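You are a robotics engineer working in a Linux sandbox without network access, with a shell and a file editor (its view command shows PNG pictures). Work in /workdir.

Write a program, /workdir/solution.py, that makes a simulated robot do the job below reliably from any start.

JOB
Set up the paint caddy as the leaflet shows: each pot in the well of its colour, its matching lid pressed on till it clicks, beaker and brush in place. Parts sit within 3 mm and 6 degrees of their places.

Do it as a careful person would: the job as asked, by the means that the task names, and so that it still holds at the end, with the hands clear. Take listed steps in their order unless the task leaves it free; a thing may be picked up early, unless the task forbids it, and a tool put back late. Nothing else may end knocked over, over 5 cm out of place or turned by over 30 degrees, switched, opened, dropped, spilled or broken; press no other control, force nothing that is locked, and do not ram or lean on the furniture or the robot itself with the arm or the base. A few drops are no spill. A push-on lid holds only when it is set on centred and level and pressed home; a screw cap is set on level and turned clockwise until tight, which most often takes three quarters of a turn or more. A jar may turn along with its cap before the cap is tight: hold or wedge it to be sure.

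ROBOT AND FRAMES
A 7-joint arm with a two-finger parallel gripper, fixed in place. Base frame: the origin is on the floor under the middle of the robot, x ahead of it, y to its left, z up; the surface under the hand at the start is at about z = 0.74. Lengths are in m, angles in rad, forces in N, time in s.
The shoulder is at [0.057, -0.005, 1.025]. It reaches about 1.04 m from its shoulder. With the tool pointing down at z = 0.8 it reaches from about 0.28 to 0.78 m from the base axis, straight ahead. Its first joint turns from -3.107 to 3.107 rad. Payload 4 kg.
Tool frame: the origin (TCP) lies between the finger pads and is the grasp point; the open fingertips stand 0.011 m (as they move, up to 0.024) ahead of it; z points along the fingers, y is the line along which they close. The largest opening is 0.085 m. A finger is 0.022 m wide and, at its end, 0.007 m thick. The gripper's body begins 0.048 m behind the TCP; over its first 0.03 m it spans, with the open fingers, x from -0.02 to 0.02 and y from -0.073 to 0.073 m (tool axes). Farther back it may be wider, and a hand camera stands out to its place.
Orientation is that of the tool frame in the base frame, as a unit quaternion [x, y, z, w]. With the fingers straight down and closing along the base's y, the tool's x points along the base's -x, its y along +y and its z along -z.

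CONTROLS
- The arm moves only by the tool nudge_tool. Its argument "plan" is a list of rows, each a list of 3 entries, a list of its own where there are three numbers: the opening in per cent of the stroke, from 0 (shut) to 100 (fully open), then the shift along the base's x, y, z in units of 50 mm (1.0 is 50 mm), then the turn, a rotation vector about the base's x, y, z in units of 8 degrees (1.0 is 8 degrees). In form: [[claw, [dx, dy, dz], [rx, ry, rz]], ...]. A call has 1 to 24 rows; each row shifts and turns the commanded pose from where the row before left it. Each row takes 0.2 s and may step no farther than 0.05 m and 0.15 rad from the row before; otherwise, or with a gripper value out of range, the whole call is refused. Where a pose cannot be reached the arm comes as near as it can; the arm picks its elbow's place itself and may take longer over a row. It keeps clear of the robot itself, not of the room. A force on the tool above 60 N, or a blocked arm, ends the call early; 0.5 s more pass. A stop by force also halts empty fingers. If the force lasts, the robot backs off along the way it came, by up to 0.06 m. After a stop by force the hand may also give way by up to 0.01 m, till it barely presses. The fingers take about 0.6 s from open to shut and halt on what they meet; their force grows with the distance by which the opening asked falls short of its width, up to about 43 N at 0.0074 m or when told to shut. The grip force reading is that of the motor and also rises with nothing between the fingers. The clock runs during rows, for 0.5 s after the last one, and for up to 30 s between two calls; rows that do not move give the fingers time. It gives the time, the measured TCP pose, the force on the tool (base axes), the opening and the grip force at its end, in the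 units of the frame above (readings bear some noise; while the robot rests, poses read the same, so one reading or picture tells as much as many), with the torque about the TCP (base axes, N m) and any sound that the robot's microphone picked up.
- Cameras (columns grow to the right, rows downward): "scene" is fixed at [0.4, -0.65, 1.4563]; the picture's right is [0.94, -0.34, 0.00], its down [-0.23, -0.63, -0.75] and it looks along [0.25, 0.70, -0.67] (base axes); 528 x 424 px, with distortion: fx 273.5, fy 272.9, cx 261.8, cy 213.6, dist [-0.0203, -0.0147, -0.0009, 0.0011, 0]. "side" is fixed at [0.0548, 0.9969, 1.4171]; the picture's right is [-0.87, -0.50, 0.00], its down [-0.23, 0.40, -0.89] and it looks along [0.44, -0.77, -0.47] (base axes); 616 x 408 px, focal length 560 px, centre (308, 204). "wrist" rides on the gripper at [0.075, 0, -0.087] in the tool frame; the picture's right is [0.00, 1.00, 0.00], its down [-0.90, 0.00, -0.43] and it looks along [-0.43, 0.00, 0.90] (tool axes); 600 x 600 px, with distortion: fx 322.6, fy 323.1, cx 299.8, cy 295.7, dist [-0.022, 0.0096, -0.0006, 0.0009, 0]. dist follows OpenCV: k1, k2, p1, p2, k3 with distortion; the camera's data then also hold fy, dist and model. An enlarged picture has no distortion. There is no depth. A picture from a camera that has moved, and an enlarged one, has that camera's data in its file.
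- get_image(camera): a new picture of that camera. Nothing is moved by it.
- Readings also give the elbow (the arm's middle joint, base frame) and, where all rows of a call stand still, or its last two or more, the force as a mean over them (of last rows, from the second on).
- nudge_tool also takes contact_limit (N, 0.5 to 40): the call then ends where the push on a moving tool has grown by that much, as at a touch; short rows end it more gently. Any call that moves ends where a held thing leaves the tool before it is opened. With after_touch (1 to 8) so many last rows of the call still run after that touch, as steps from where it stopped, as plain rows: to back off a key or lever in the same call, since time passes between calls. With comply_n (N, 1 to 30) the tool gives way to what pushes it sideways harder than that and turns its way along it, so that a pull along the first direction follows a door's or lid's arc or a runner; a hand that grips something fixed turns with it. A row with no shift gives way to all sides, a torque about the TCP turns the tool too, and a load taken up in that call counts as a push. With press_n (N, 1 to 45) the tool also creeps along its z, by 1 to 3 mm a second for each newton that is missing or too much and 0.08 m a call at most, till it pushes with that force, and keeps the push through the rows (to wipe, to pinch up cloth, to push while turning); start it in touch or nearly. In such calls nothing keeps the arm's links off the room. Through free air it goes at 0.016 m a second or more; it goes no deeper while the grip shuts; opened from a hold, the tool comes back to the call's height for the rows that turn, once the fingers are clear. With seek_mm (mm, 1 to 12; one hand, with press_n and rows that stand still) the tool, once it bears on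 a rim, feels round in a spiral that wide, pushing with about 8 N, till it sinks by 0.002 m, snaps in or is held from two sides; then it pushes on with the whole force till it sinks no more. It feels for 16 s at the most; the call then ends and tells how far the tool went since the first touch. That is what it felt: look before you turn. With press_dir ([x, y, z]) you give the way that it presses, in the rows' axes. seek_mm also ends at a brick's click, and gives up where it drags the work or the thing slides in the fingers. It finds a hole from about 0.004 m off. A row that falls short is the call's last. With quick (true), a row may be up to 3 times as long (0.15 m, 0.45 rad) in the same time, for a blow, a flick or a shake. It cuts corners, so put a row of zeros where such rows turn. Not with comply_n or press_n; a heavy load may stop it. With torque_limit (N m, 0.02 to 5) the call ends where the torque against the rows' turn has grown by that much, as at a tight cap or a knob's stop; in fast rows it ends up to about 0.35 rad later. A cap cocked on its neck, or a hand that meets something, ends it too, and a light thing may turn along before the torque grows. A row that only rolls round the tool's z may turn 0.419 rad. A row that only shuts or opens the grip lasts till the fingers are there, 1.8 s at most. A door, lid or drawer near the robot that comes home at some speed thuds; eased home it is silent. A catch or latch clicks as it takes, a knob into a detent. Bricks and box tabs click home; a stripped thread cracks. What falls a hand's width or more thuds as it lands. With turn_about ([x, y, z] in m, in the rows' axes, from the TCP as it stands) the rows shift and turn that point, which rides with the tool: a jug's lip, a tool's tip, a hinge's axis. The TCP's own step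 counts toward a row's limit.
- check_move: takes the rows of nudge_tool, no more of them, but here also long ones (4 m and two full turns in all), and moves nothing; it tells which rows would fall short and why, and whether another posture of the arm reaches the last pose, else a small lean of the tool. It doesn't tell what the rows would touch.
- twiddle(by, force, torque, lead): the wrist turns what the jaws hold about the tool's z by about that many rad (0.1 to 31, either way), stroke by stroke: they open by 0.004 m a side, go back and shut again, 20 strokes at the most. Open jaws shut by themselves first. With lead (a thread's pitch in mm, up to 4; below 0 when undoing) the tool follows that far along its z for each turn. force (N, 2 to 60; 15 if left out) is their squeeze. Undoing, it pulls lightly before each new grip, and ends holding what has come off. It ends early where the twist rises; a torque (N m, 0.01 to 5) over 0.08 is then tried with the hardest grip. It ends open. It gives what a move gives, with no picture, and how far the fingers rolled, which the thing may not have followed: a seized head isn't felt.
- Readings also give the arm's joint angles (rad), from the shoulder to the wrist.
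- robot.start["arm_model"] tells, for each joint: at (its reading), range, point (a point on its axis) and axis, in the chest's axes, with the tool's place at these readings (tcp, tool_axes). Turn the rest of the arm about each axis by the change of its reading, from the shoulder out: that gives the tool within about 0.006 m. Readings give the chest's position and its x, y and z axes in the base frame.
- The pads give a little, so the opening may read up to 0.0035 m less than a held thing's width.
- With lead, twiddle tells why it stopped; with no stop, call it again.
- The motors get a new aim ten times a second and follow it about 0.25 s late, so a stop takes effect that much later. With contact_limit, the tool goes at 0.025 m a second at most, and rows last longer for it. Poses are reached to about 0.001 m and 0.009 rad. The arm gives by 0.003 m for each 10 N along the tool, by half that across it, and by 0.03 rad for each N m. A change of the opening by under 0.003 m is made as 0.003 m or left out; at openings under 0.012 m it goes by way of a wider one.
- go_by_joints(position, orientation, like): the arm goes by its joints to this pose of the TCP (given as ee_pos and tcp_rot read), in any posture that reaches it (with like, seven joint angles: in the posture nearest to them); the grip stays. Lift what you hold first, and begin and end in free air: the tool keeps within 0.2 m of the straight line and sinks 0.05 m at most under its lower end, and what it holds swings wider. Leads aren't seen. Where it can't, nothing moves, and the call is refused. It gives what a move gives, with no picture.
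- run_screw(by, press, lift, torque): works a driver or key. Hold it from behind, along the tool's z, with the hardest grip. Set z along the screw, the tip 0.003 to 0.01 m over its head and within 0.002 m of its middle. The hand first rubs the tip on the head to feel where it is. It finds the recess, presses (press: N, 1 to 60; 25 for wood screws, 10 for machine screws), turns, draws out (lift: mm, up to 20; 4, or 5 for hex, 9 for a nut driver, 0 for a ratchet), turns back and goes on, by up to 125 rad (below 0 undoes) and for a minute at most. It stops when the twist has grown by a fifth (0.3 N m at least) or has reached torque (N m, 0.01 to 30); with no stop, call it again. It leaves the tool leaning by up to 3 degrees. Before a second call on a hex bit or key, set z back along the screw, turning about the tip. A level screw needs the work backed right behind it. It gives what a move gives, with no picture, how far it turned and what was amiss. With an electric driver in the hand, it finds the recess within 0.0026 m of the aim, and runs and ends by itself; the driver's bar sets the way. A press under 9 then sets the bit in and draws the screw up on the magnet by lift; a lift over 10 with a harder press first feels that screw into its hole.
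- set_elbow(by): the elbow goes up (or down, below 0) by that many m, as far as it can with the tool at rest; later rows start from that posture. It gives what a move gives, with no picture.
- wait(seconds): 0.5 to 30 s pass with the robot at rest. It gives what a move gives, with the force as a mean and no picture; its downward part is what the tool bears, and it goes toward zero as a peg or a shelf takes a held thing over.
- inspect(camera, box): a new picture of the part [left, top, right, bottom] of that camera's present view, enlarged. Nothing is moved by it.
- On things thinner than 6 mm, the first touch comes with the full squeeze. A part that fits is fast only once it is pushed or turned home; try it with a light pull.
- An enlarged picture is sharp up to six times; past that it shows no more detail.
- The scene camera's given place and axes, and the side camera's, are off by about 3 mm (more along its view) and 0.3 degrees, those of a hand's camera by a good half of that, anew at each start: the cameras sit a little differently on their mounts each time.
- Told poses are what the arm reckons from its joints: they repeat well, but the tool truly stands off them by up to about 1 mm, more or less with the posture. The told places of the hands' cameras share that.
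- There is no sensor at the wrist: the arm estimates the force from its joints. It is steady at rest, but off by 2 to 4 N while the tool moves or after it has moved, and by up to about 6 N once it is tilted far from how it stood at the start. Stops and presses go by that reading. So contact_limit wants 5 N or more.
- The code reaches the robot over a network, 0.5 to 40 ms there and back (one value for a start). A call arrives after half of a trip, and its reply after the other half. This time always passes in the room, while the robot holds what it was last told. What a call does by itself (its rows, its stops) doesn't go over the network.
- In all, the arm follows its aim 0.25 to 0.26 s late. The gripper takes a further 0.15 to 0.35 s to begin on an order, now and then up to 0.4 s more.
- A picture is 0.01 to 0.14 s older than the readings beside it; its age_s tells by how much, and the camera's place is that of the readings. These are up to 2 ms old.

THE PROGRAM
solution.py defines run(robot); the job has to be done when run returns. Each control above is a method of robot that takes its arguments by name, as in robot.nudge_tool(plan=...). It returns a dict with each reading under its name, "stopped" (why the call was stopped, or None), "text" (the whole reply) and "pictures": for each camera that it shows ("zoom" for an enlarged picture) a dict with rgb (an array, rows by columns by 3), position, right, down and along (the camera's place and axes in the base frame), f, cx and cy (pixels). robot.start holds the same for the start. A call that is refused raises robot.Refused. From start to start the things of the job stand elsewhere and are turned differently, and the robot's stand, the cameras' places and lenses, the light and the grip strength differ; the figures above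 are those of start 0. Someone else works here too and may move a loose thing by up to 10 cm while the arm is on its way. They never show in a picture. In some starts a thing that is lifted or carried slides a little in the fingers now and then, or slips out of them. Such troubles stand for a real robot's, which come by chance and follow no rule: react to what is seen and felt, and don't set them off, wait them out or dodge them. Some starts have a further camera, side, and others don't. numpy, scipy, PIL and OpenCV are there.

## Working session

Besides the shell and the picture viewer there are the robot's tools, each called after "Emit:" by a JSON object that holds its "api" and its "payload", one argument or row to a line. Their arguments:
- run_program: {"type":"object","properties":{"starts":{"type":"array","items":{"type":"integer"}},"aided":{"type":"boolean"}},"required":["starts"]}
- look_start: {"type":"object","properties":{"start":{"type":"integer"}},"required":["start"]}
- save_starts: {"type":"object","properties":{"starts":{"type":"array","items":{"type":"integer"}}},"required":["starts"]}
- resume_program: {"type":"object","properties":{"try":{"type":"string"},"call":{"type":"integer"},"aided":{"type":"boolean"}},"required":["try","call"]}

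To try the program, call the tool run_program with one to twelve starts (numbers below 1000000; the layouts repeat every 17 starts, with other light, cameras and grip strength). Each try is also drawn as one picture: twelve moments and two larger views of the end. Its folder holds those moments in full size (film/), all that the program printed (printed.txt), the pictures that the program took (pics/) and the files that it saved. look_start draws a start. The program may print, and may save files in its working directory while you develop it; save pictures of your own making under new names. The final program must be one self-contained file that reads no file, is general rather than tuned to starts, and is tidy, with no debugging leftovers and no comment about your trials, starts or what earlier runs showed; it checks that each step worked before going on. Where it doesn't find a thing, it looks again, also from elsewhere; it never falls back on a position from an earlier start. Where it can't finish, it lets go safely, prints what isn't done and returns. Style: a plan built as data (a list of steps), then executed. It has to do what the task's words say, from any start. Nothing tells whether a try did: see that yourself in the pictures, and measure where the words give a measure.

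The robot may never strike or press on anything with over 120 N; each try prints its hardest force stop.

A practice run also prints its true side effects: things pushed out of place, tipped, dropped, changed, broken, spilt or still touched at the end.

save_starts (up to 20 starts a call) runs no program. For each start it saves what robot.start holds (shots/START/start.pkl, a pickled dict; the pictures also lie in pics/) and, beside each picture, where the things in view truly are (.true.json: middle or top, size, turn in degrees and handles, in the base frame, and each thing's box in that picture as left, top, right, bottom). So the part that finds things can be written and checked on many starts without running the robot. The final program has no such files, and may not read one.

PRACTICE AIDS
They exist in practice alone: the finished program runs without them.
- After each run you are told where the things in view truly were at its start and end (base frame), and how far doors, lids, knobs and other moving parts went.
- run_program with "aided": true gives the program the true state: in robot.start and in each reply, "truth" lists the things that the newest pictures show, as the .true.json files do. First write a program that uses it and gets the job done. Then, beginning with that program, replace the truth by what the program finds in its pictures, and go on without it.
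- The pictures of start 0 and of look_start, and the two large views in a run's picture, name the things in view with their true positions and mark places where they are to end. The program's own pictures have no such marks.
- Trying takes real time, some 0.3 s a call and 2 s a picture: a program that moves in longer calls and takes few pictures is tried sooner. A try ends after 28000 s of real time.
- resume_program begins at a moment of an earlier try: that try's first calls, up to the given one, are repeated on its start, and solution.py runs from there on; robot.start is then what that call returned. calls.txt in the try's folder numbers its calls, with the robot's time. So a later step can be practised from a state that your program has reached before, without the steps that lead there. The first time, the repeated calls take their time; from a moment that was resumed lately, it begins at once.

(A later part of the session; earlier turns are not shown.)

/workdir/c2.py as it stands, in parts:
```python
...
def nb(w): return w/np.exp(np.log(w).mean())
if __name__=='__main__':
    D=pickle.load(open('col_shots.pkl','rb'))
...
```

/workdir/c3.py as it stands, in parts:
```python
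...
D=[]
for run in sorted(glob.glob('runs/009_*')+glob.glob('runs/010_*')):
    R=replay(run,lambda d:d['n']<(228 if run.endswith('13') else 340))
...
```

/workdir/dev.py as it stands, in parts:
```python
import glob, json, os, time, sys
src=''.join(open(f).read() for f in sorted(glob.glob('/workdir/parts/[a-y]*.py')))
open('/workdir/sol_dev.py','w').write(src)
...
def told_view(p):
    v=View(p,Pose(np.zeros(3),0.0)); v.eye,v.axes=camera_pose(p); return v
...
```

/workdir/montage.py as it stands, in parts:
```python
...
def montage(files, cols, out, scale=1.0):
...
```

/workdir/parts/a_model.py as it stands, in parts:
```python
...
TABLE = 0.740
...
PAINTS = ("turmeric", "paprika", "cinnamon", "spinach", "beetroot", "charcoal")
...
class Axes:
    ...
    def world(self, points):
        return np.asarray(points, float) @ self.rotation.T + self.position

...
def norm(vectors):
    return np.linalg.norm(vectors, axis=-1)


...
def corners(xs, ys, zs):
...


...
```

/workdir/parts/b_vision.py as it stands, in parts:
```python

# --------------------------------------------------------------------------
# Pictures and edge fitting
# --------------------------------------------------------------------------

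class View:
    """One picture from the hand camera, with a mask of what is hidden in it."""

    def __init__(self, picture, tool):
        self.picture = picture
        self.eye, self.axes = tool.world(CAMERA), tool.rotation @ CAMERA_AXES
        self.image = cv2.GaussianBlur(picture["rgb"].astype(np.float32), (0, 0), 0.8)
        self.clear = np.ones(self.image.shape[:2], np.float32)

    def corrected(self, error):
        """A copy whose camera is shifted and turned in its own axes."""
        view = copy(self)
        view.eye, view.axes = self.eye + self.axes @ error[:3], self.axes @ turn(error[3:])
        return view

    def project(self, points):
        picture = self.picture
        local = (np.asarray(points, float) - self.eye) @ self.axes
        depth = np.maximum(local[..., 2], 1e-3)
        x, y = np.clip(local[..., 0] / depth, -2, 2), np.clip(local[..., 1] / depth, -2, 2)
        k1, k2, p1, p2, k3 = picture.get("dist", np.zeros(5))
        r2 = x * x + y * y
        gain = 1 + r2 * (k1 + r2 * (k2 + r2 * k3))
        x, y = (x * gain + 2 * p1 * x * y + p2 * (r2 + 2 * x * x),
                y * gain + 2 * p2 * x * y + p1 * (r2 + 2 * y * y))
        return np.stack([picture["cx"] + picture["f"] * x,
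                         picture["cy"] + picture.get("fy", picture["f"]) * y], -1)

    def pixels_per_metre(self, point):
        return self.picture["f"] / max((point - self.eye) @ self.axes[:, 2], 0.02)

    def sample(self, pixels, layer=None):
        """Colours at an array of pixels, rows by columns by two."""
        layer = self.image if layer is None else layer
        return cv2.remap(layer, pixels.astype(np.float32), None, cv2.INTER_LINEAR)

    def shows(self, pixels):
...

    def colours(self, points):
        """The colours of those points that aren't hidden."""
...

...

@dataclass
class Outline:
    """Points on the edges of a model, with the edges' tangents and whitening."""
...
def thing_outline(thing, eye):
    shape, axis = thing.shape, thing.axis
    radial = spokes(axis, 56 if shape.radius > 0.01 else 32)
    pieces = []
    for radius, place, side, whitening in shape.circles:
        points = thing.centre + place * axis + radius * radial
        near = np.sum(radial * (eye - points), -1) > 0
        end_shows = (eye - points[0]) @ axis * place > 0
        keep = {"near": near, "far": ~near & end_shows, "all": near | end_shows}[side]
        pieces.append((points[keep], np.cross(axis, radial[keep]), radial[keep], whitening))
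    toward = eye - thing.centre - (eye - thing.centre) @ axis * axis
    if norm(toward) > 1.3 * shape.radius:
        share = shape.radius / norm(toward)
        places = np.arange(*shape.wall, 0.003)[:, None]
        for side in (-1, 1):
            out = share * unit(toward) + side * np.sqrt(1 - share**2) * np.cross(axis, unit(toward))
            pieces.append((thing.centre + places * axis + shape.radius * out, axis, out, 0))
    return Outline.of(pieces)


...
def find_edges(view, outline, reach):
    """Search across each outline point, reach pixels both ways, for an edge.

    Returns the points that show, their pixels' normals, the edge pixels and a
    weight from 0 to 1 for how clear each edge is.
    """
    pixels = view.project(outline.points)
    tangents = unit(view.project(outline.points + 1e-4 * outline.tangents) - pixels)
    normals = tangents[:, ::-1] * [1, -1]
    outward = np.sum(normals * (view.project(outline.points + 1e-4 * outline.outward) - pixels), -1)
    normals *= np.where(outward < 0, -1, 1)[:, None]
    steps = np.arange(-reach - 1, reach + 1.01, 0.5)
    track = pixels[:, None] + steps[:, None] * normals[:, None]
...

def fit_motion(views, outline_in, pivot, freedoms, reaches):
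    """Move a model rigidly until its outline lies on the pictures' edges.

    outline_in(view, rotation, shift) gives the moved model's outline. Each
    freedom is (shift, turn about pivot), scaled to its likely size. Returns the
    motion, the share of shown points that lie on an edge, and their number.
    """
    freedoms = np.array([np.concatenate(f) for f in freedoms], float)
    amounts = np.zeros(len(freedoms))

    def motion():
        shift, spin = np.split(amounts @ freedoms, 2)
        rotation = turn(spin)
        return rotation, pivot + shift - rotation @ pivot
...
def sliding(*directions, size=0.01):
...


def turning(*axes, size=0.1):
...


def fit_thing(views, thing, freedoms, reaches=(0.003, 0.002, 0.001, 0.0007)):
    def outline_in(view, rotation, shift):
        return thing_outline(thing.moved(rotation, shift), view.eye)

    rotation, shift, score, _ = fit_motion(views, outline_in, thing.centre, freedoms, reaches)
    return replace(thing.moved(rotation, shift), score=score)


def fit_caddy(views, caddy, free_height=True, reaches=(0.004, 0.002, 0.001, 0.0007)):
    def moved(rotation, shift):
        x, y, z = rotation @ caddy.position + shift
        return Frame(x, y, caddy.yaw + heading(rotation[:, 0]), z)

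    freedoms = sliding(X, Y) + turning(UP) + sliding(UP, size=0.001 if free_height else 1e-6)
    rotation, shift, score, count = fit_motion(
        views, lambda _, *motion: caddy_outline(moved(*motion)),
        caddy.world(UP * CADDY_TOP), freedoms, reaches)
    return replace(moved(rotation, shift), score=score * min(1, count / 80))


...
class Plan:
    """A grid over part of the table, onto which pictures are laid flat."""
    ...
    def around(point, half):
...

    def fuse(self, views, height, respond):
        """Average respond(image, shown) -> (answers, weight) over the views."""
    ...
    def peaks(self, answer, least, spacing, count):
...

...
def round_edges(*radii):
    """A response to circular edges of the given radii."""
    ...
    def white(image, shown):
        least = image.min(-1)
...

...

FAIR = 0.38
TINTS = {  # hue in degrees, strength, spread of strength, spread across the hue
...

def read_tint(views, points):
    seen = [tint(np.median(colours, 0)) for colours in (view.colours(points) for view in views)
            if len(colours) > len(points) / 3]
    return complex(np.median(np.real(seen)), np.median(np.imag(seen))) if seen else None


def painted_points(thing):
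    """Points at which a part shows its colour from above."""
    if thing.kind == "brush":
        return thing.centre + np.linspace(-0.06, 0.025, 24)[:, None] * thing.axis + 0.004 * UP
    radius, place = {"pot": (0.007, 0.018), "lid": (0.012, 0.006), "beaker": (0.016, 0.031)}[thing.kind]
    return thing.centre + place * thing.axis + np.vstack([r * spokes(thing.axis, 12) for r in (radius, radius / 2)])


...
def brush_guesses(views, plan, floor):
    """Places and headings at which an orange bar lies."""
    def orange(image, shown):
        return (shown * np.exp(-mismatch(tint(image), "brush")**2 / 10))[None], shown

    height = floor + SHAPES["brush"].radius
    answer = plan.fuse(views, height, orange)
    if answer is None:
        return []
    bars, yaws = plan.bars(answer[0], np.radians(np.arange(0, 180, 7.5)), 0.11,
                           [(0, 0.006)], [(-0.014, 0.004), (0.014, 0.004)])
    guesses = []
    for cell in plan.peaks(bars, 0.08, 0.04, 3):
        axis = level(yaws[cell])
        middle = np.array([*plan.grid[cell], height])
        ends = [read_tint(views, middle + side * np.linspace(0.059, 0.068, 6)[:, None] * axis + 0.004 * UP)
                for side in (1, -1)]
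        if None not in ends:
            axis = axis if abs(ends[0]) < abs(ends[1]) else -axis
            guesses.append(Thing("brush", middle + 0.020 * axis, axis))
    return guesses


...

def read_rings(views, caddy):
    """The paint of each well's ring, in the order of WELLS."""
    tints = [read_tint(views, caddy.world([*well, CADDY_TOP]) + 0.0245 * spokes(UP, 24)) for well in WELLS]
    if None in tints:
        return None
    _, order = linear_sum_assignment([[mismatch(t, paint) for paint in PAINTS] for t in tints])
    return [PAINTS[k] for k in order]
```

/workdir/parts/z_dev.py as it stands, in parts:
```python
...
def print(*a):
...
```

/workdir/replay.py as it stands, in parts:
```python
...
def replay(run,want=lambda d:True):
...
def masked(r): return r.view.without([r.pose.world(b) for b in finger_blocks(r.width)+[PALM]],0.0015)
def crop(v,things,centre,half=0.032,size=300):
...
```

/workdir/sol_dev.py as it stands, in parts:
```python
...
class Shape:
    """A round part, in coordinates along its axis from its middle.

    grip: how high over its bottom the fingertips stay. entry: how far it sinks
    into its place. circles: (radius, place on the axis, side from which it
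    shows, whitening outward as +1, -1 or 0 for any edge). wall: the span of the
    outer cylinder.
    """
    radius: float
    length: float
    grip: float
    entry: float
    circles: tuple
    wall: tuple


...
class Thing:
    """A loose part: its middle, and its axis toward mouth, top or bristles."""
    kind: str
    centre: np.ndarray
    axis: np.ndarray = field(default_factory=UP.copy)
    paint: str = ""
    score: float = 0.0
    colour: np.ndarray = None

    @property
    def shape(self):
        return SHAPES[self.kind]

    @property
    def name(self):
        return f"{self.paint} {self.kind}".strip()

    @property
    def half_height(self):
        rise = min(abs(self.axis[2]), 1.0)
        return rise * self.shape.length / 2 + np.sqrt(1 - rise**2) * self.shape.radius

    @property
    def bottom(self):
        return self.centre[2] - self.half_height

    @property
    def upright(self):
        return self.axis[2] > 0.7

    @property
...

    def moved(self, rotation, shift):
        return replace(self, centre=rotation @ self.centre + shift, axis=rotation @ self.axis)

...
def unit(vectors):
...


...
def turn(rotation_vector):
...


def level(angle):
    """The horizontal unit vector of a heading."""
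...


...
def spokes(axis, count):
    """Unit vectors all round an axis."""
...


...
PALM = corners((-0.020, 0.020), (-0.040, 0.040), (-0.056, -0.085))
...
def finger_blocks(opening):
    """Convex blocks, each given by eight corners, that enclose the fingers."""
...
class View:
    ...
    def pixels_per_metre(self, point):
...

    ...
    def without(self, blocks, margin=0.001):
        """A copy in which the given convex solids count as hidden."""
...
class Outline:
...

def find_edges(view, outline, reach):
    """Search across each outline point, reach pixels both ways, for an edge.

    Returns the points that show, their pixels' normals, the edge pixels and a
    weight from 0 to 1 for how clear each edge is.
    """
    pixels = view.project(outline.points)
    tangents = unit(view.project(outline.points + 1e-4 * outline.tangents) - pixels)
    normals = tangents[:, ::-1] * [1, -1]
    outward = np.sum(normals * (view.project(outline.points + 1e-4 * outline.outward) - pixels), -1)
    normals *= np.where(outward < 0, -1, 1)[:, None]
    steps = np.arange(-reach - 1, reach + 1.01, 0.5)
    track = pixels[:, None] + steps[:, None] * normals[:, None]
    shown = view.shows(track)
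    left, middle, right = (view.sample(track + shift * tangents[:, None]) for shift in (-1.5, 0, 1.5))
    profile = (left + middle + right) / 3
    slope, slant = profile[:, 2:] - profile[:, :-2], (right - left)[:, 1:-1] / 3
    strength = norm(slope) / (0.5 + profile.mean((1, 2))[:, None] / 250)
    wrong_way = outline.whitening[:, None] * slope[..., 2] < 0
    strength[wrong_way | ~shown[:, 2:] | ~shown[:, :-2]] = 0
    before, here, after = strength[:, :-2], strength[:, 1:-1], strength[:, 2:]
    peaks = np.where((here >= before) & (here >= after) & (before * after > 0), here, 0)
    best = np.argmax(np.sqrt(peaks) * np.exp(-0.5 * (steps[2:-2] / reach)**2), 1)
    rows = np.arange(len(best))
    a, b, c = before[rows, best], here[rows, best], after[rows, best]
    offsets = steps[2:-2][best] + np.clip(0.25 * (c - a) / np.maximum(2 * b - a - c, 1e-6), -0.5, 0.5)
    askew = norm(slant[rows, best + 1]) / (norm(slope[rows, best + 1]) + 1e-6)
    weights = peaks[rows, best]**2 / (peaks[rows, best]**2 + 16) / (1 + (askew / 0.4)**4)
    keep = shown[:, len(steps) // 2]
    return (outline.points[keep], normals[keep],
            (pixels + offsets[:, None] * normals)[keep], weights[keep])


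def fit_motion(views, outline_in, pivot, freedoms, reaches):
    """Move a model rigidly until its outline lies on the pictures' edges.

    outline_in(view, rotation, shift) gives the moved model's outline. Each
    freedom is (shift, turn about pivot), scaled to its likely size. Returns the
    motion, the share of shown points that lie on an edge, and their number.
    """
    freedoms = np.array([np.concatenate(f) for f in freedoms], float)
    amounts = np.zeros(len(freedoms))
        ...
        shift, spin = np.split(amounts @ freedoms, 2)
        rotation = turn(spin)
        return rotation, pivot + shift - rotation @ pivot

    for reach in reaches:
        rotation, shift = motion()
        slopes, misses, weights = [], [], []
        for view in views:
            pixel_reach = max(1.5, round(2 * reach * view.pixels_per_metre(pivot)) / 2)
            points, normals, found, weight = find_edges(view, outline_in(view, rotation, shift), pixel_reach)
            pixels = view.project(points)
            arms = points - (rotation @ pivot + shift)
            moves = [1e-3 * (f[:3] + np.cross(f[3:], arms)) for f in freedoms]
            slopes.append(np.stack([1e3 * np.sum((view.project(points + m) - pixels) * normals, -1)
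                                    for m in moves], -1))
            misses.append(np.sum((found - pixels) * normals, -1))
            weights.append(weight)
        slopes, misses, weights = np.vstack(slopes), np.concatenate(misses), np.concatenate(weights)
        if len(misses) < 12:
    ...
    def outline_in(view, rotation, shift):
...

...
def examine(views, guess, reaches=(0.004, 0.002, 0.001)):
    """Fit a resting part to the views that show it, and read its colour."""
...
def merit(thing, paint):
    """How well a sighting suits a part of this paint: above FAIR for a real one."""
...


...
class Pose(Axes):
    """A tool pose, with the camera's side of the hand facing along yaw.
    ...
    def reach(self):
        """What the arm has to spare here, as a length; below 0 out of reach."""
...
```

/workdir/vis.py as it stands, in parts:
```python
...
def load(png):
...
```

View /workdir/v/a.png

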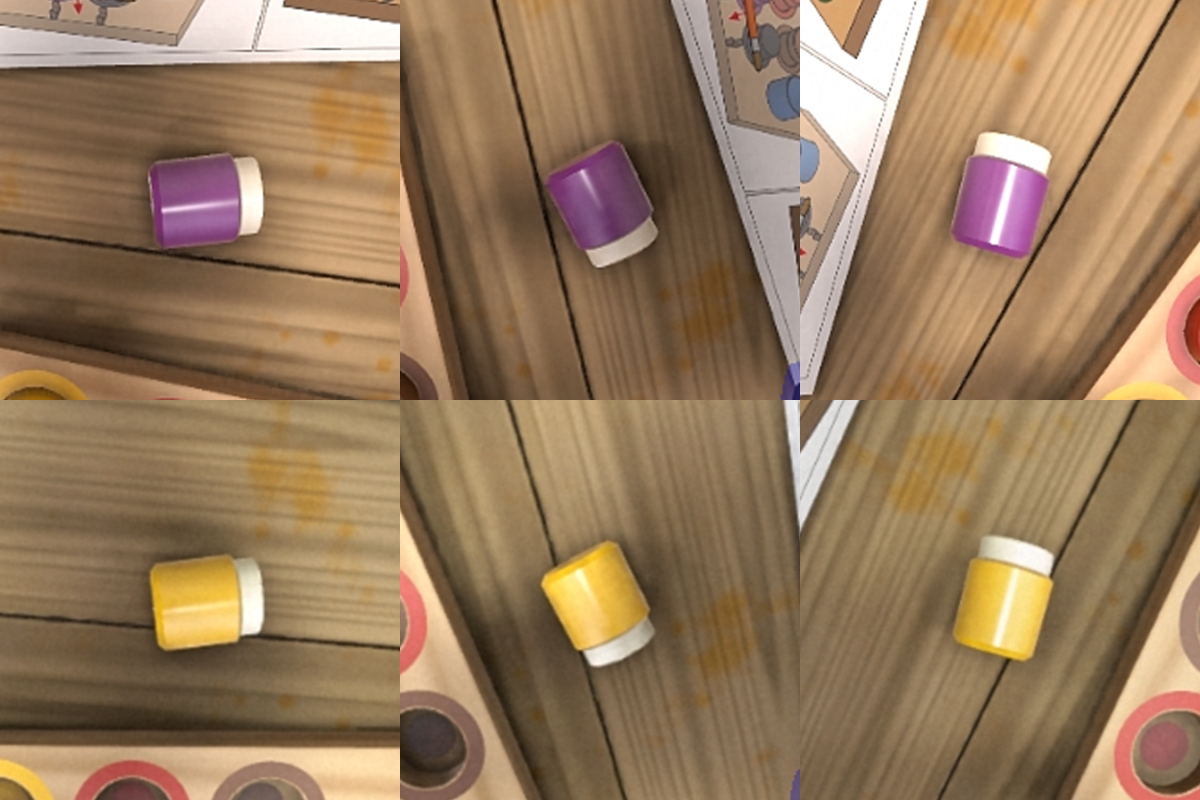

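```bash
cd /workdir && cat > ed.py <<'EOF'
def sub(path, a, b):
    path='/workdir/parts/'+path
    s=open(path).read(); assert s.count(a)==1,(path,a,s.count(a)); open(path,'w').write(s.replace(a,b))
def between(path, a, z, b):
    """replace from the start of a up to (not incl.) z"""
    path='/workdir/parts/'+path
    s=open(path).read(); assert s.count(a)==1,(path,a,s.count(a)); i=s.index(a); j=len(s) if z is None else s.index(z,i+1); open(path,'w').write(s[:i]+b+s[j:])
A,B,C,D,E='a_model.py','b_vision.py','c_arm.py','d_scene.py','e_job.py'
EOF
cp -r parts v/parts_010 && python3 - <<'EOF'
from ed import *
sub(B,'''    def project(self, points):
''','''    def balanced(self, gain):
        """A copy with its colour channels scaled, in which burnt-out white stays white."""
        view = copy(self)
        view.image = np.minimum(self.image * gain, 255 * gain.min()).astype(np.float32)
        return view

    def project(self, points):
''')
between(B,'FAIR = 0.38','def painted_points','''FAIR = 0.33
TABLE_COLOUR = np.array([170.0, 140.0, 100.0])
TINTS = {  # hue in degrees, strength, spread of strength, spread across the hue, usual limit of paleness
    "turmeric": (42, 0.74, 0.19, 0.13, 0.0), "paprika": (2, 0.62, 0.21, 0.022, 0.05),
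    "cinnamon": (15, 0.38, 0.13, 0.022, 0.2), "spinach": (107, 0.41, 0.14, 0.045, 0.2),
    "beetroot": (-62, 0.38, 0.13, 0.055, 0.2), "charcoal": (-104, 0.06, 0.065, 0.065, 0.4),
    "beaker": (-131, 0.28, 0.13, 0.025, 0.2), "brush": (16, 0.79, 0.12, 0.07, 0.05),
}


def white_balance(views, caddy):
    """The gains that undo the light's colour and strength, judged by the table round the caddy."""
    span = np.arange(-0.3, 0.3, 0.015)
    points = caddy.world(corners(span, span, (TABLE,)))
    return TABLE_COLOUR / np.median(np.vstack([view.colours(points) for view in views]), 0)


def mismatch(colours, name):
    """How many spreads a colour lies from a named one, by measures that glare and shade change little."""
    hue, strength, along, across, palest = TINTS[name]
    red, green, blue = np.moveaxis((colours / 255)**2.2, -1, 0)
    chroma = red - (green + blue) / 2 + 0.866j * (green - blue)
    tint = chroma / np.sqrt(np.abs(chroma) + 1e-9) * np.exp(-1j * np.radians(hue))
    pale = np.maximum(0, colours.min(-1) / 255 - np.abs(tint) / 2 - palest)
    return np.sqrt(((tint.real - strength) / along)**2 + (tint.imag / across)**2 + (pale / 0.07)**2)


def likeness(colours, name):
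    return np.exp(-mismatch(colours, name)**2 / 8)


def read_colour(views, points):
    seen = [np.median(colours, 0) for colours in (view.colours(points) for view in views)
            if len(colours) > len(points) / 3]
    return np.median(seen, 0) if seen else None


''')
import re
s=open('parts/b_vision.py').read().replace('read_tint','read_colour').replace('np.exp(-mismatch(tint(image), "brush")**2 / 10)','likeness(image, "brush")')
s=s.replace('''        if None not in ends:
            axis = axis if abs(ends[0]) < abs(ends[1]) else -axis''','''        if all(end is not None for end in ends):
            axis = axis if mismatch(ends[0], "brush") > mismatch(ends[1], "brush") else -axis''')
s=s.replace('''    tints = [read_colour''','''    colours = [read_colour''').replace('''    if None in tints:''','''    if any(colour is None for colour in colours):''').replace('''[[mismatch(t, paint) for paint in PAINTS] for t in tints]''','''[[mismatch(c, paint) for paint in PAINTS] for c in colours]''')
open('parts/b_vision.py','w').write(s)
EOF
cat > mkbench.py <<'EOF'
from replay import *
import pickle
B=[];G={}
for run in sorted(glob.glob('runs/009_*')+glob.glob('runs/010_*')):
    R=replay(run,lambda d:d['n']<(228 if run.endswith('13') else 400)); L=list(R.values())
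    gain=white_balance([masked(r) for r in L[:6]],L[9].scene.caddy); G[run]=gain
    for i,r in enumerate(L[9:-1],9):
        who=r.caller[-1] if r.caller else ''
        if who in('sight','place') and r.step in r.scene.loose and not (run.endswith('15') and r.step=='brush'):
            n=L[i+1].scene; t=r.scene.loose[r.step]
            if who=='sight' and r.step in n.loose: t2=n.loose[r.step]
            else: t2=t
            if norm(t2.centre-t.centre)>0.01: continue
            B.append(dict(run=run,n=r.n,file=r.file,eye=r.eye,axes=r.axes,pose=(r.pose.position,r.pose.yaw,r.pose.pitch,r.pose.roll),width=r.width,who=who,thing=dict(vars(t2)),gain=gain))
pickle.dump(B,open('bench.pkl','wb')); pickle.dump(G,open('gains.pkl','wb')); print(len(B))
EOF
python3 mkbench.py; python3 - <<'EOF'
from dev import *
import pickle
P=pickle.load(open('rgbs.pkl','rb'))
for p,c in P.items():
    c=np.array(c); m=mismatch(c,p); o={q:mismatch(c,q) for q in PAINTS if q!=p}
    print(p,np.percentile(m,[50,90,99,100]).round(1),{q:round(float((v-m).min()),1) for q,v in o.items() if (v-m).min()<2},'table',[round(float(mismatch(TABLE_COLOUR*k,p)),1) for k in (.3,.5,.7,1,1.3)])
EOF
```

```text
648
beaker [0.5 1.3 1.8 2.2] {'paprika': 1.6, 'cinnamon': 1.6, 'spinach': 1.4, 'beetroot': 1.1, 'charcoal': -1.4} table [3.6, 4.9, 6.4, 8.7, 11.2]
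turmeric [0.9 1.5 3.  4.3] {} table [3.3, 3.0, 2.7, 2.6, 2.8]
paprika [0.6 1.1 1.5 1.7] {'turmeric': 1.4, 'cinnamon': 1.1} table [3.7, 5.3, 7.3, 10.6, 14.1]
cinnamon [0.7 1.3 1.7 1.9] {'turmeric': 0.6, 'paprika': 0.8, 'charcoal': 1.8} table [2.5, 2.9, 3.9, 5.7, 7.9]
spinach [0.6 1.2 1.6 1.6] {'charcoal': 2.0} table [3.9, 5.6, 7.6, 10.9, 14.4]
beetroot [0.7 1.1 1.5 2.1] {'charcoal': 0.9} table [3.8, 5.1, 6.8, 9.5, 12.4]
charcoal [0.5 1.3 2.1 2.3] {'cinnamon': 0.4, 'spinach': 1.5, 'beetroot': 1.3} table [2.7, 4.2, 5.8, 8.3, 10.8]
brush [0.7 1.4 2.1 2.2] {'turmeric': -0.7, 'cinnamon': -0.6} table [5.5, 4.8, 4.1, 3.4, 3.2]
```

```bash
cd /workdir && python3 - <<'EOF'
from ed import *
sub(B,'''def find_edges(view, outline, reach):
    """Search across each outline point, reach pixels both ways, for an edge.
''','''def find_edges(view, outline, reach, grain=1.0):
    """Search across each outline point, reach grains both ways, for an edge. A grain is so many pixels.
''')
sub(B,'''    steps = np.arange(-reach - 1, reach + 1.01, 0.5)
''','''    steps = np.arange(-reach - 1, reach + 1.01, 0.5)
    normals, tangents = grain * normals, grain * tangents
''')
sub(B,'''    return (outline.points[keep], normals[keep],
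''','''    return (outline.points[keep], normals[keep] / grain**2,
''')
sub(B,'''            pixel_reach = max(1.5, round(2 * reach * view.pixels_per_metre(pivot)) / 2)
            points, normals, found, weight = find_edges(view, outline_in(view, rotation, shift), pixel_reach)
''','''            grain = max(1.0, GRAIN[0] * view.pixels_per_metre(pivot))
            pixel_reach = max(1.5, round(2 * reach * view.pixels_per_metre(pivot) / grain) / 2)
            points, normals, found, weight = find_edges(view, outline_in(view, rotation, shift), pixel_reach, grain)
''')
sub(B,'''def fit_motion(''','''GRAIN = [0.0]
def fit_motion(''')
EOF
cat > bench.py <<'EOF'
from replay import *
import sol_dev
B=pickle.load(open('bench.pkl','rb'))
def bview(b):
    v=told_view(load(b['file'])); v.eye,v.axes=b['eye'],b['axes']; p=Pose(*b['pose'])
    return v.balanced(b['gain']).without([p.world(k) for k in finger_blocks(b['width'])+[PALM]],0.0015)
if __name__=='__main__':
    rng=np.random.default_rng(0); out={}
    for b in B:
        v=bview(b); t=Thing(**b['thing']); offs=[0.012*level(a) for a in rng.uniform(0,6.3)+np.array([0,2.1,4.2])]
        for g in (0,0.0006,0.0009):
            GRAIN[0]=g; o=out.setdefault((t.kind,g),([],[],[]))
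            s=examine([v],replace(t,centre=t.centre+offs[0]/8)); o[0].append(merit(s,t.paint)); o[2].append(1000*norm(s.centre-t.centre))
            for d in offs:
                w=examine([v],replace(t,centre=t.centre+d))
                if norm(w.centre-t.centre)>0.003: o[1].append(merit(w,t.paint))
    for k,(a,w,e) in sorted(out.items()): print(k,len(a),'true',np.percentile(a,[0,1,5,50]).round(2),'wrong',len(w),np.percentile(w,[50,90,99,100]).round(2),'err',np.percentile(e,[50,90,100]).round(1))
EOF
time python3 bench.py
```

```text
('beaker', 0) 39 true [0.71 0.73 0.79 0.86] wrong 117 [0.07 0.13 0.21 0.22] err [0.2 0.6 0.8]
('beaker', 0.0006) 39 true [0.71 0.73 0.79 0.86] wrong 117 [0.08 0.13 0.21 0.22] err [0.2 0.6 0.8]
('beaker', 0.0009) 39 true [0.78 0.78 0.82 0.88] wrong 117 [0.1  0.18 0.25 0.25] err [0.2 0.6 0.8]
('brush', 0) 24 true [0.75 0.75 0.76 0.79] wrong 72 [0.05 0.66 0.69 0.69] err [0.1 0.5 0.8]
('brush', 0.0006) 24 true [0.75 0.76 0.77 0.82] wrong 72 [0.05 0.66 0.69 0.69] err [0.1 0.5 0.8]
('brush', 0.0009) 24 true [0.78 0.79 0.81 0.83] wrong 72 [0.09 0.66 0.69 0.7 ] err [0.1 0.4 0.7]
('lid', 0) 290 true [0.24 0.29 0.43 0.69] wrong 870 [0.08 0.19 0.35 0.4 ] err [0.3 1.1 2.4]
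('lid', 0.0006) 290 true [0.29 0.35 0.45 0.72] wrong 870 [0.09 0.2  0.35 0.4 ] err [0.3 1.1 2.3]
('lid', 0.0009) 290 true [0.41 0.44 0.55 0.78] wrong 870 [0.13 0.29 0.42 0.49] err [0.3 1.2 2.3]
('pot', 0) 295 true [-0.15  0.63  0.68  0.79] wrong 885 [0.03 0.12 0.18 0.23] err [0.2 0.9 2.3]
('pot', 0.0006) 295 true [-0.15  0.63  0.68  0.8 ] wrong 885 [0.04 0.12 0.18 0.23] err [0.2 0.9 2.3]
('pot', 0.0009) 295 true [-0.14  0.68  0.74  0.82] wrong 885 [0.06 0.15 0.21 0.27] err [0.2 0.8 2.4]
real	1m1.835s
user	0m59.967s
sys	0m1.978s
```

```bash
cd /workdir && python3 - <<'EOF'
from replay import *
P=pickle.load(open('rgbs.pkl','rb')); G=pickle.load(open('gains.pkl','rb'))
def feats(c):
    c=np.array(c,float); r,g,b=np.moveaxis((c/255)**2.2,-1,0); ch=r-(g+b)/2+0.866j*(g-b); t=ch/np.sqrt(abs(ch)+1e-9); return t,c.min(-1)/255-abs(t)/2
import bench
W=[];F=[];S={}
for b in bench.B[::2]+[b for b in bench.B if b['thing']['kind']=='brush']:
    t=Thing(**b['thing'])
    if t.kind=='pot':
        v=bench.bview(b); d=unit((v.eye-t.centre)*[1,1,0]); rad=[turn(a*UP)@d for a in np.linspace(-1,1,7)]
        c=v.colours(t.centre+0.018*UP+0.0162*np.array(rad)); 
        if len(c)>3: W.append(np.median(c,0))
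    if t.kind=='brush':
        v=bench.bview(b); c=v.colours(t.centre+np.linspace(.038,.05,6)[:,None]*t.axis+0.003*UP)
        if len(c)>3: F.append(np.median(c,0))
P['neck']=W;P['ferrule']=F
for p,c in P.items():
    t,w=feats(c); h=np.angle(t.mean()); o=t*np.exp(-1j*h)
    print(p,len(t),round(np.degrees(h)),'str',np.percentile(o.real,[1,50,99]).round(2),'across',np.percentile(o.imag,[1,50,99]).round(2),'pale',np.percentile(w,[0,1,10,50,90,99,100]).round(2))
EOF
```

```text
beaker 102 -131 str [0.07 0.26 0.4 ] across [-0.03  0.    0.01] pale [-0.11 -0.1  -0.09 -0.06 -0.01  0.21  0.34]
turmeric 250 38 str [0.46 0.73 0.95] across [-0.08 -0.05  0.27] pale [-0.3  -0.26 -0.15 -0.11 -0.03  0.19  0.29]
paprika 253 2 str [0.31 0.62 0.86] across [-0.02  0.    0.02] pale [-0.15 -0.14 -0.12 -0.03 -0.01  0.13  0.15]
cinnamon 257 14 str [0.19 0.37 0.52] across [-0.03  0.    0.03] pale [0.03 0.04 0.06 0.11 0.17 0.25 0.32]
spinach 248 107 str [0.21 0.4  0.57] across [-0.03 -0.    0.03] pale [0.03 0.04 0.05 0.1  0.13 0.22 0.29]
beetroot 237 -62 str [0.21 0.37 0.54] across [-0.05 -0.    0.05] pale [0.03 0.05 0.06 0.09 0.12 0.23 0.28]
charcoal 239 -107 str [-0.05  0.07  0.14] across [-0.05 -0.01  0.08] pale [0.13 0.14 0.16 0.26 0.32 0.45 0.53]
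brush 102 16 str [0.58 0.8  0.94] across [-0.05 -0.02  0.11] pale [-0.21 -0.18 -0.13 -0.08 -0.    0.09  0.12]
neck 147 31 str [-0.02  0.36  0.56] across [-0.12  0.    0.15] pale [0.12 0.13 0.17 0.26 0.42 0.59 0.7 ]
ferrule 36 -112 str [-0.11  0.16  0.39] across [-0.15 -0.01  0.21] pale [0.51 0.51 0.58 0.69 0.92 0.96 0.96]
```

```bash
cd /workdir && python3 - <<'EOF'
from ed import *
# ---------------- model
between(A,'''    grip: how high''','''@dataclass
class Thing''','''    grip: how far below its middle the fingertips reach when it stands. entry: how
    far it sinks into its place. wall: the span of the painted cylinder. neck:
    (radius, span) of a white or shiny part. circles: (radius, place on the axis,
    the side from which it shows, whitening outward as +1, -1 or 0 for any edge).
    """
    radius: float
    length: float
    grip: float
    entry: float
    wall: tuple
    neck: tuple
    circles: tuple


SHAPES = {
    "pot": Shape(0.019, 0.046, 0.002, WELL_DEPTH, (-0.020, 0.011), (0.016, (0.016, 0.022)), (
        (0.0141, 0.0230, "face", 1), (0.0141, 0.0185, "inside", 1), (0.0164, 0.0140, "front", -1),
        (0.0162, 0.0220, "far", -1), (0.0162, 0.0228, "back", 0), (0.0180, 0.0135, "back", 0),
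        (0.0190, -0.0210, "near", 0), (0.0190, -0.0210, "far", 0))),
    "lid": Shape(0.0197, 0.0135, 0.0047, 0.0085, (-0.006, 0.005), (), (
        (0.0185, 0.0067, "front", 0), (0.0197, 0.0053, "far", 0), (0.0197, 0.0053, "back", 0),
        (0.0197, -0.0067, "near", 0), (0.0197, -0.0067, "far", 0), (0.0168, -0.0067, "face", 0))),
    "beaker": Shape(0.025, 0.062, -0.003, RECESS_DEPTH, (-0.029, 0.030), (), (
        (0.0230, 0.0310, "face", 1), (0.0250, 0.0310, "front", -1), (0.0250, 0.0310, "far", 0),
        (0.0250, 0.0310, "back", 0), (0.0245, -0.0300, "near", 0), (0.0245, -0.0300, "far", 0))),
    "brush": Shape(0.007, 0.150, 0.005, 0.010, (-0.072, 0.035), (0.006, (0.038, 0.050)), (
        (0.0070, 0.0350, "near", 0), (0.0060, -0.0740, "near", 0))),
}


''')
sub(A,'''    @property
    def half_height(self):''','''    @property
    def colour_name(self):
        return self.paint or self.kind

    @property
    def half_height(self):''')
between(A,'''    @property
    def upright(self):''','''    def moved(self''','''    @property
    def plumb(self):
        """Whether its axis is about vertical, either way up."""
        return abs(self.axis[2]) > 0.98

    @property
    def grip(self):
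        """How far below its middle the fingertips are to reach."""
        return self.shape.grip if abs(self.axis[2]) > 0.7 else min(0.010, self.shape.radius - 0.002)

    def on(self, floor):
        return replace(self, centre=self.centre + (floor - self.bottom) * UP)

''')
# ---------------- vision
between(B,'''        end_shows = (eye''','''    toward = eye - thing.centre -''','''        facing = unit(eye - points[0]) @ axis * np.sign(place)
        keep = {"near": near, "far": ~near & (facing > 0), "back": near & (facing <= 0.3),
                "front": near & (facing > 0.3), "inside": ~near & (facing > 0.3),
                "face": np.full(len(near), facing > 0.3)}[side]
        pieces.append((points[keep], np.cross(axis, radial[keep]), radial[keep], whitening))
''')
sub(B,'GRAIN = [0.0]\n','')
sub(B,'def fit_motion(views, outline_in, pivot, freedoms, reaches):','def fit_motion(views, outline_in, pivot, freedoms, reaches, blur=0.0):')
sub(B,'''    freedom is (shift, turn about pivot), scaled to its likely size. Returns the
    motion, the share of shown points that lie on an edge, and their number.''','''    freedom is (shift, turn about pivot), scaled to its likely size. Edges may be
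    as soft as blur. Returns the motion, the share of shown points that lie on an
    edge, and their number.''')
sub(B,'GRAIN[0] *','blur *')
sub(B,'''    Returns the points that show, their pixels' normals, the edge pixels and a
    weight from 0 to 1 for how clear each edge is.''','''    Returns the points that show, their normals in grains per pixel, the edge
    pixels and a weight from 0 to 1 for how clear each edge is.''')
between(B,'def fit_thing(','def fit_caddy(','''def fit_thing(views, thing, freedoms, reaches, blur=0.0):
    def outline_in(view, rotation, shift):
        return thing_outline(thing.moved(rotation, shift), view.eye)

    rotation, shift, score, _ = fit_motion(views, outline_in, thing.centre, freedoms, reaches, blur)
    return replace(thing.moved(rotation, shift), score=score)


''')
between(B,'FAIR = 0.33','def white_balance','''FAIR = 0.36
TABLE_COLOUR = np.array([170.0, 140.0, 100.0])
COLOURS = {  # hue in degrees, strength, paleness; spreads of strength, across the hue and of paleness
    "turmeric": (42, 0.74, -0.06, 0.19, 0.13, 0.09), "paprika": (2, 0.62, -0.03, 0.21, 0.022, 0.10),
    "cinnamon": (15, 0.38, 0.13, 0.13, 0.022, 0.10), "spinach": (107, 0.41, 0.11, 0.14, 0.045, 0.10),
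    "beetroot": (-62, 0.38, 0.10, 0.13, 0.055, 0.10), "charcoal": (-104, 0.06, 0.28, 0.065, 0.065, 0.13),
    "beaker": (-131, 0.28, -0.02, 0.13, 0.025, 0.12), "brush": (16, 0.79, -0.06, 0.12, 0.07, 0.10),
    "white": (40, 0.05, 0.70, 0.25, 0.14, 0.17),
}


''')
between(B,'''    hue, strength, along, across, palest''','def likeness','''    hue, strength, paleness, *spreads = COLOURS[name]
    red, green, blue = np.moveaxis((colours / 255)**2.2, -1, 0)
    chroma = red - (green + blue) / 2 + 0.866j * (green - blue)
    tint = chroma / np.sqrt(np.abs(chroma) + 1e-9) * np.exp(-1j * np.radians(hue))
    offsets = tint.real - strength, tint.imag, colours.min(-1) / 255 - np.abs(tint) / 2 - paleness
    return np.sqrt(sum((offset / spread)**2 for offset, spread in zip(offsets, spreads)))


''')
between(B,'def read_colour','def read_rings','''def read_colour(views, points_for):
    """The usual colour at points_for(eye) over the views, or None if none shows them."""
    seen = []
    for view in views:
        points = points_for(view.eye)
        colours = view.colours(points)
        if len(colours) > len(points) / 3:
            seen.append(np.median(colours, 0))
    return np.median(seen, 0) if seen else None


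def band(thing, places, eye):
    """Three rows of points along a part's axis, side by side as the eye sees them."""
    side = thing.shape.radius / 2 * unit(np.cross(thing.axis, eye - thing.centre))
    return thing.centre + np.asarray(places)[:, None] * thing.axis + np.array([-1, 0, 1])[:, None, None] * side


def painted_points(thing, eye):
    """Points at which a part shows its colour to the eye."""
    if thing.kind == "brush" or unit(eye - thing.centre) @ thing.axis < 0.6:
        return band(thing, np.linspace(*thing.shape.wall, 10)[1:-1], eye).reshape(-1, 3)
    radius, place = {"pot": (0.007, 0.018), "lid": (0.012, 0.006), "beaker": (0.016, 0.031)}[thing.kind]
    return thing.centre + place * thing.axis + np.vstack([r * spokes(thing.axis, 12) for r in (radius, radius / 2)])


def views_of(views, thing):
    return [view for view in views
            if view.shows(view.project(thing_outline(thing, view.eye).points)[None]).mean() > 0.5]


def along_handle(views, brush):
    """The brush, shifted along its axis till its handle covers the orange that shows."""
    places = np.arange(-0.14, 0.10, 0.001)
    gain = np.zeros(len(places))
    for view in views:
        pixels = view.project(band(brush, places, view.eye))
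        gain += view.shows(pixels).all(0) * (likeness(view.sample(pixels), "brush").max(0) - 0.35)
    shifts = np.arange(-0.05, 0.05, 0.001)
    covered = np.abs(places - shifts[:, None] + 0.020) < 0.055
    shift = shifts[np.argmax(covered @ gain - 50 * np.abs(shifts))]
    return replace(brush, centre=brush.centre + shift * brush.axis)


def examine(views, guess, freedoms=None, reaches=(0.004, 0.002, 0.001)):
    """Fit a part to the views that show it, and read its colour. It keeps its height unless told otherwise."""
    views = views_of(views, guess)
    if not views:
        return replace(guess, score=0.0)
    freedoms = freedoms or sliding(X, Y) + ([] if guess.plumb else turning(UP, size=0.2))
    thing = fit_thing(views, guess, freedoms, reaches, blur=0.0009)
    if thing.kind == "brush":
        thing = fit_thing(views, along_handle(views, thing), freedoms, (0.002, 0.001), blur=0.0009)
        ferrule = read_colour(views, lambda eye: band(thing, np.linspace(*thing.shape.neck[1], 6), eye)[1])
        thing.score *= 0.8 if ferrule is None else mismatch(ferrule, "white") < 2.8
    colour = read_colour(views, lambda eye: painted_points(thing, eye))
    return replace(thing, colour=colour, score=0.0 if colour is None else thing.score)


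def merit(thing, paint):
    """How well a sighting suits a part of this paint: above FAIR for a real one."""
    if thing.colour is None or (paint and paint != min(PAINTS, key=lambda name: mismatch(thing.colour, name))):
        return 0.0
    return thing.score - 0.025 * mismatch(thing.colour, paint or thing.kind)**2


def brush_guesses(views, plan):
    """Places and headings at which an orange bar lies on the table."""
    def orange(image, shown):
        return (shown * likeness(image, "brush"))[None], shown

    height = TABLE + SHAPES["brush"].radius
    answer = plan.fuse(views, height, orange)
    if answer is None:
        return []
    bars, yaws = plan.bars(answer[0], np.radians(np.arange(0, 180, 7.5)), 0.11,
                           [(0, 0.006)], [(-0.014, 0.004), (0.014, 0.004)])
    return [Thing("brush", np.array([*plan.grid[cell], height]) + 0.020 * axis, axis)
            for cell in plan.peaks(bars, 0.08, 0.04, 3) for axis in (level(yaws[cell]), -level(yaws[cell]))]


def find_things(views, plan, kind):
    """The fair matches for a kind of part that rests on the table in the usual way."""
    shape = SHAPES[kind]
    if kind == "brush":
        guesses = brush_guesses(views, plan)
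    else:
        respond = white_rims if kind == "pot" else round_edges(shape.radius - 0.001)
        answer = plan.fuse(views, TABLE + shape.length - 0.001, respond)
        cells = [] if answer is None else plan.peaks(answer[0], 0.2, 0.015, 24)
        guesses = [Thing(kind, np.array([*plan.grid[cell], 0.0])).on(TABLE) for cell in cells]
    return [thing for thing in (examine(views, guess) for guess in guesses) if thing.score > 0.3]


''')
sub(B,'''[read_colour(views, caddy.world([*well, CADDY_TOP]) + 0.0245 * spokes(UP, 24)) for well in WELLS]''','''[read_colour(views, lambda _: caddy.world([*well, CADDY_TOP]) + 0.0245 * spokes(UP, 24))
               for well in WELLS]''')
open('parts/b_vision.py','a').write('''

# --------------------------------------------------------------------------
# Finding a part that has fallen, however it lies
# --------------------------------------------------------------------------

def colour_cover(views, part):
    """A function of middles and axes that tells how well such poses cover the part's colours."""
    shape = part.shape
    bands = [(part.colour_name, shape.radius, shape.wall, 36)] + ([("white", *shape.neck, 12)] if shape.neck else [])
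    layers = [[likeness(view.image, name).astype(np.float32) * view.clear for view in views] for name, *_ in bands]

    def cover(centres, axes):
        first = unit(np.cross(axes, [0.3, 0.5, 0.8]))
        frames = np.stack([first, np.cross(axes, first), axes], 1)
        total = 0.0
        for (_, radius, span, count), band_layers in zip(bands, layers):
            coil = 0.8 * radius * level(2.4 * np.arange(count)) + np.linspace(*span, count)[:, None] * UP
            pixels = [view.project(centres[:, None] + coil @ frames) for view in views]
            covered = sum(view.sample(p, layer) for view, p, layer in zip(views, pixels, band_layers))
            shown = sum(view.sample(p, view.clear) for view, p in zip(views, pixels))
            total += (covered / np.maximum(shown, 1.5)).sum(1)
        return total
    return cover


def fallen_guesses(views, plan, part):
    """Rough poses for a part, by hill climbing from the patches of its colour."""
    def patches(image, shown):
        size = (int(part.shape.radius / plan.cell) + 2,) * 2
        return cv2.blur(shown * likeness(image, part.colour_name), size)[None], cv2.blur(shown, size)

    seeds = []
    for height in TABLE + np.arange(0.01, 0.08, 0.015):
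        answer = plan.fuse(views, height, patches)
        seeds += [] if answer is None else [[*plan.grid[c], height] for c in plan.peaks(answer[0], 0.15, 0.02, 6)]
    if not seeds:
        return []
    random, cover = np.random.default_rng(0), colour_cover(views, part)
    centres = np.repeat(seeds, 20, 0)
    axes = unit(random.normal(size=centres.shape))
    values = cover(centres, axes)
    for stride in np.geomspace(0.008, 0.001, 70):
        new_centres = centres + stride * random.normal(size=centres.shape)
        new_axes = unit(axes + 2 * stride / max(part.shape.length, 0.04) * random.normal(size=axes.shape))
        new_values = cover(new_centres, new_axes)
        better = (new_values > values) & (new_centres[:, 2] > TABLE + 0.004)
        centres[better], axes[better], values[better] = new_centres[better], new_axes[better], new_values[better]
    guesses = []
    for k in np.argsort(-values):
        near = [guess for guess in guesses if norm(guess.centre - centres[k]) < 0.02]
        if len(guesses) < 16 and len(near) < 5 and all(abs(guess.axis @ axes[k]) < 0.95 for guess in near):
            guesses.append(replace(part, centre=centres[k], axis=axes[k]))
    return guesses


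def settled(views, thing):
    """A freely fitted part, set exactly upright, level or on the table where it nearly is."""
    for axis in (np.sign(thing.axis[2]) * UP, unit(thing.axis * [1, 1, 0])):
        exact = replace(thing, axis=axis)
        if axis @ thing.axis > 0.99 and abs(exact.bottom - TABLE) < 0.004:
            return examine(views, exact.on(TABLE))
    return replace(thing, axis=np.sign(thing.axis[2]) * UP) if abs(thing.axis[2]) > 0.998 else thing


def find_fallen(views, plan, part):
    """The fair matches for a part in any pose and at any height."""
    found = []
    for guess in fallen_guesses(views, plan, part):
        for axis in (guess.axis, -guess.axis) + (() if part.kind == "brush" else (UP,)):
            freedoms = sliding(X, Y, UP) + turning(*spokes(axis, 4)[:2], size=0.3)
            thing = examine(views, replace(guess, axis=axis), freedoms, (0.005, 0.004, 0.003, 0.002, 0.001))
            if merit(thing, part.paint) > FAIR:
                found.append(settled(views, thing))
    return found
''')
EOF
cat > t6.py <<'EOF'
from replay import *
G=pickle.load(open('gains.pkl','rb')); ims=[]
for run,p,c in (('runs/010_start8','beetroot',np.array([0.737,0.053,0.759])),('runs/010_start11','turmeric',np.array([0.725,0.023,0.759]))):
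    R=list(replay(run,lambda d:d['caller'][-1:]==['search']).values())[:3]
    vs=[masked(r).balanced(G[run]) for r in R]; t0=time.time()
    F=sorted(find_fallen(vs,Plan.around(R[0].pose.position,0.3),Thing('pot',np.zeros(3),paint=p)),key=lambda t:-merit(t,p))
    print(time.time()-t0)
    for t in F[:8]: print((1000*(t.centre-c)).round(1),t.axis.round(2),round(merit(t,p),2))
    ims+=[crop(v,F[:1],c,0.04,300) for v in vs]
montage(ims,3,'v/a.png')
EOF
python3 t6.py
```

```text
3.280917167663574
[ 1.  -2.2 -5.4] [ 0.24 -0.97  0.01] 0.62
[ 1.  -2.3 -5.6] [ 0.24 -0.97  0.01] 0.61
[ 3.6  4.7 10.9] [ 0.96  0.29 -0.01] 0.54
[ 0.6 -1.1  0. ] [ 0.25 -0.97  0.  ] 0.54
[-4.9  2.   9.8] [-0.97 -0.24  0.08] 0.54
[ 1.8 -4.9 -6.8] [ 0.22 -0.96  0.18] 0.51
[ 1.  -2.4  6.7] [ 0.24 -0.94  0.23] 0.5
[ 0.9 -1.7 -4.4] [-0.26  0.96  0.13] 0.47
3.191683292388916
[-0.7  0.4  4.6] [ 0.2  -0.98 -0.02] 0.63
[-0.6 -1.   0. ] [ 0.21 -0.98  0.  ] 0.57
[-0.6 -1.1  0. ] [ 0.21 -0.98  0.  ] 0.57
[-0.1 -1.9  8.2] [ 0.21 -0.96  0.18] 0.5
[-0.1 -2.   7.2] [ 0.21 -0.96  0.19] 0.47
[-0.1 -2.1  4.8] [ 0.21 -0.96  0.2 ] 0.43
[-0.5 -0.6  4.7] [-0.2   0.98  0.01] 0.42
[4.  4.3 9.5] [0.98 0.21 0.07] 0.41
```

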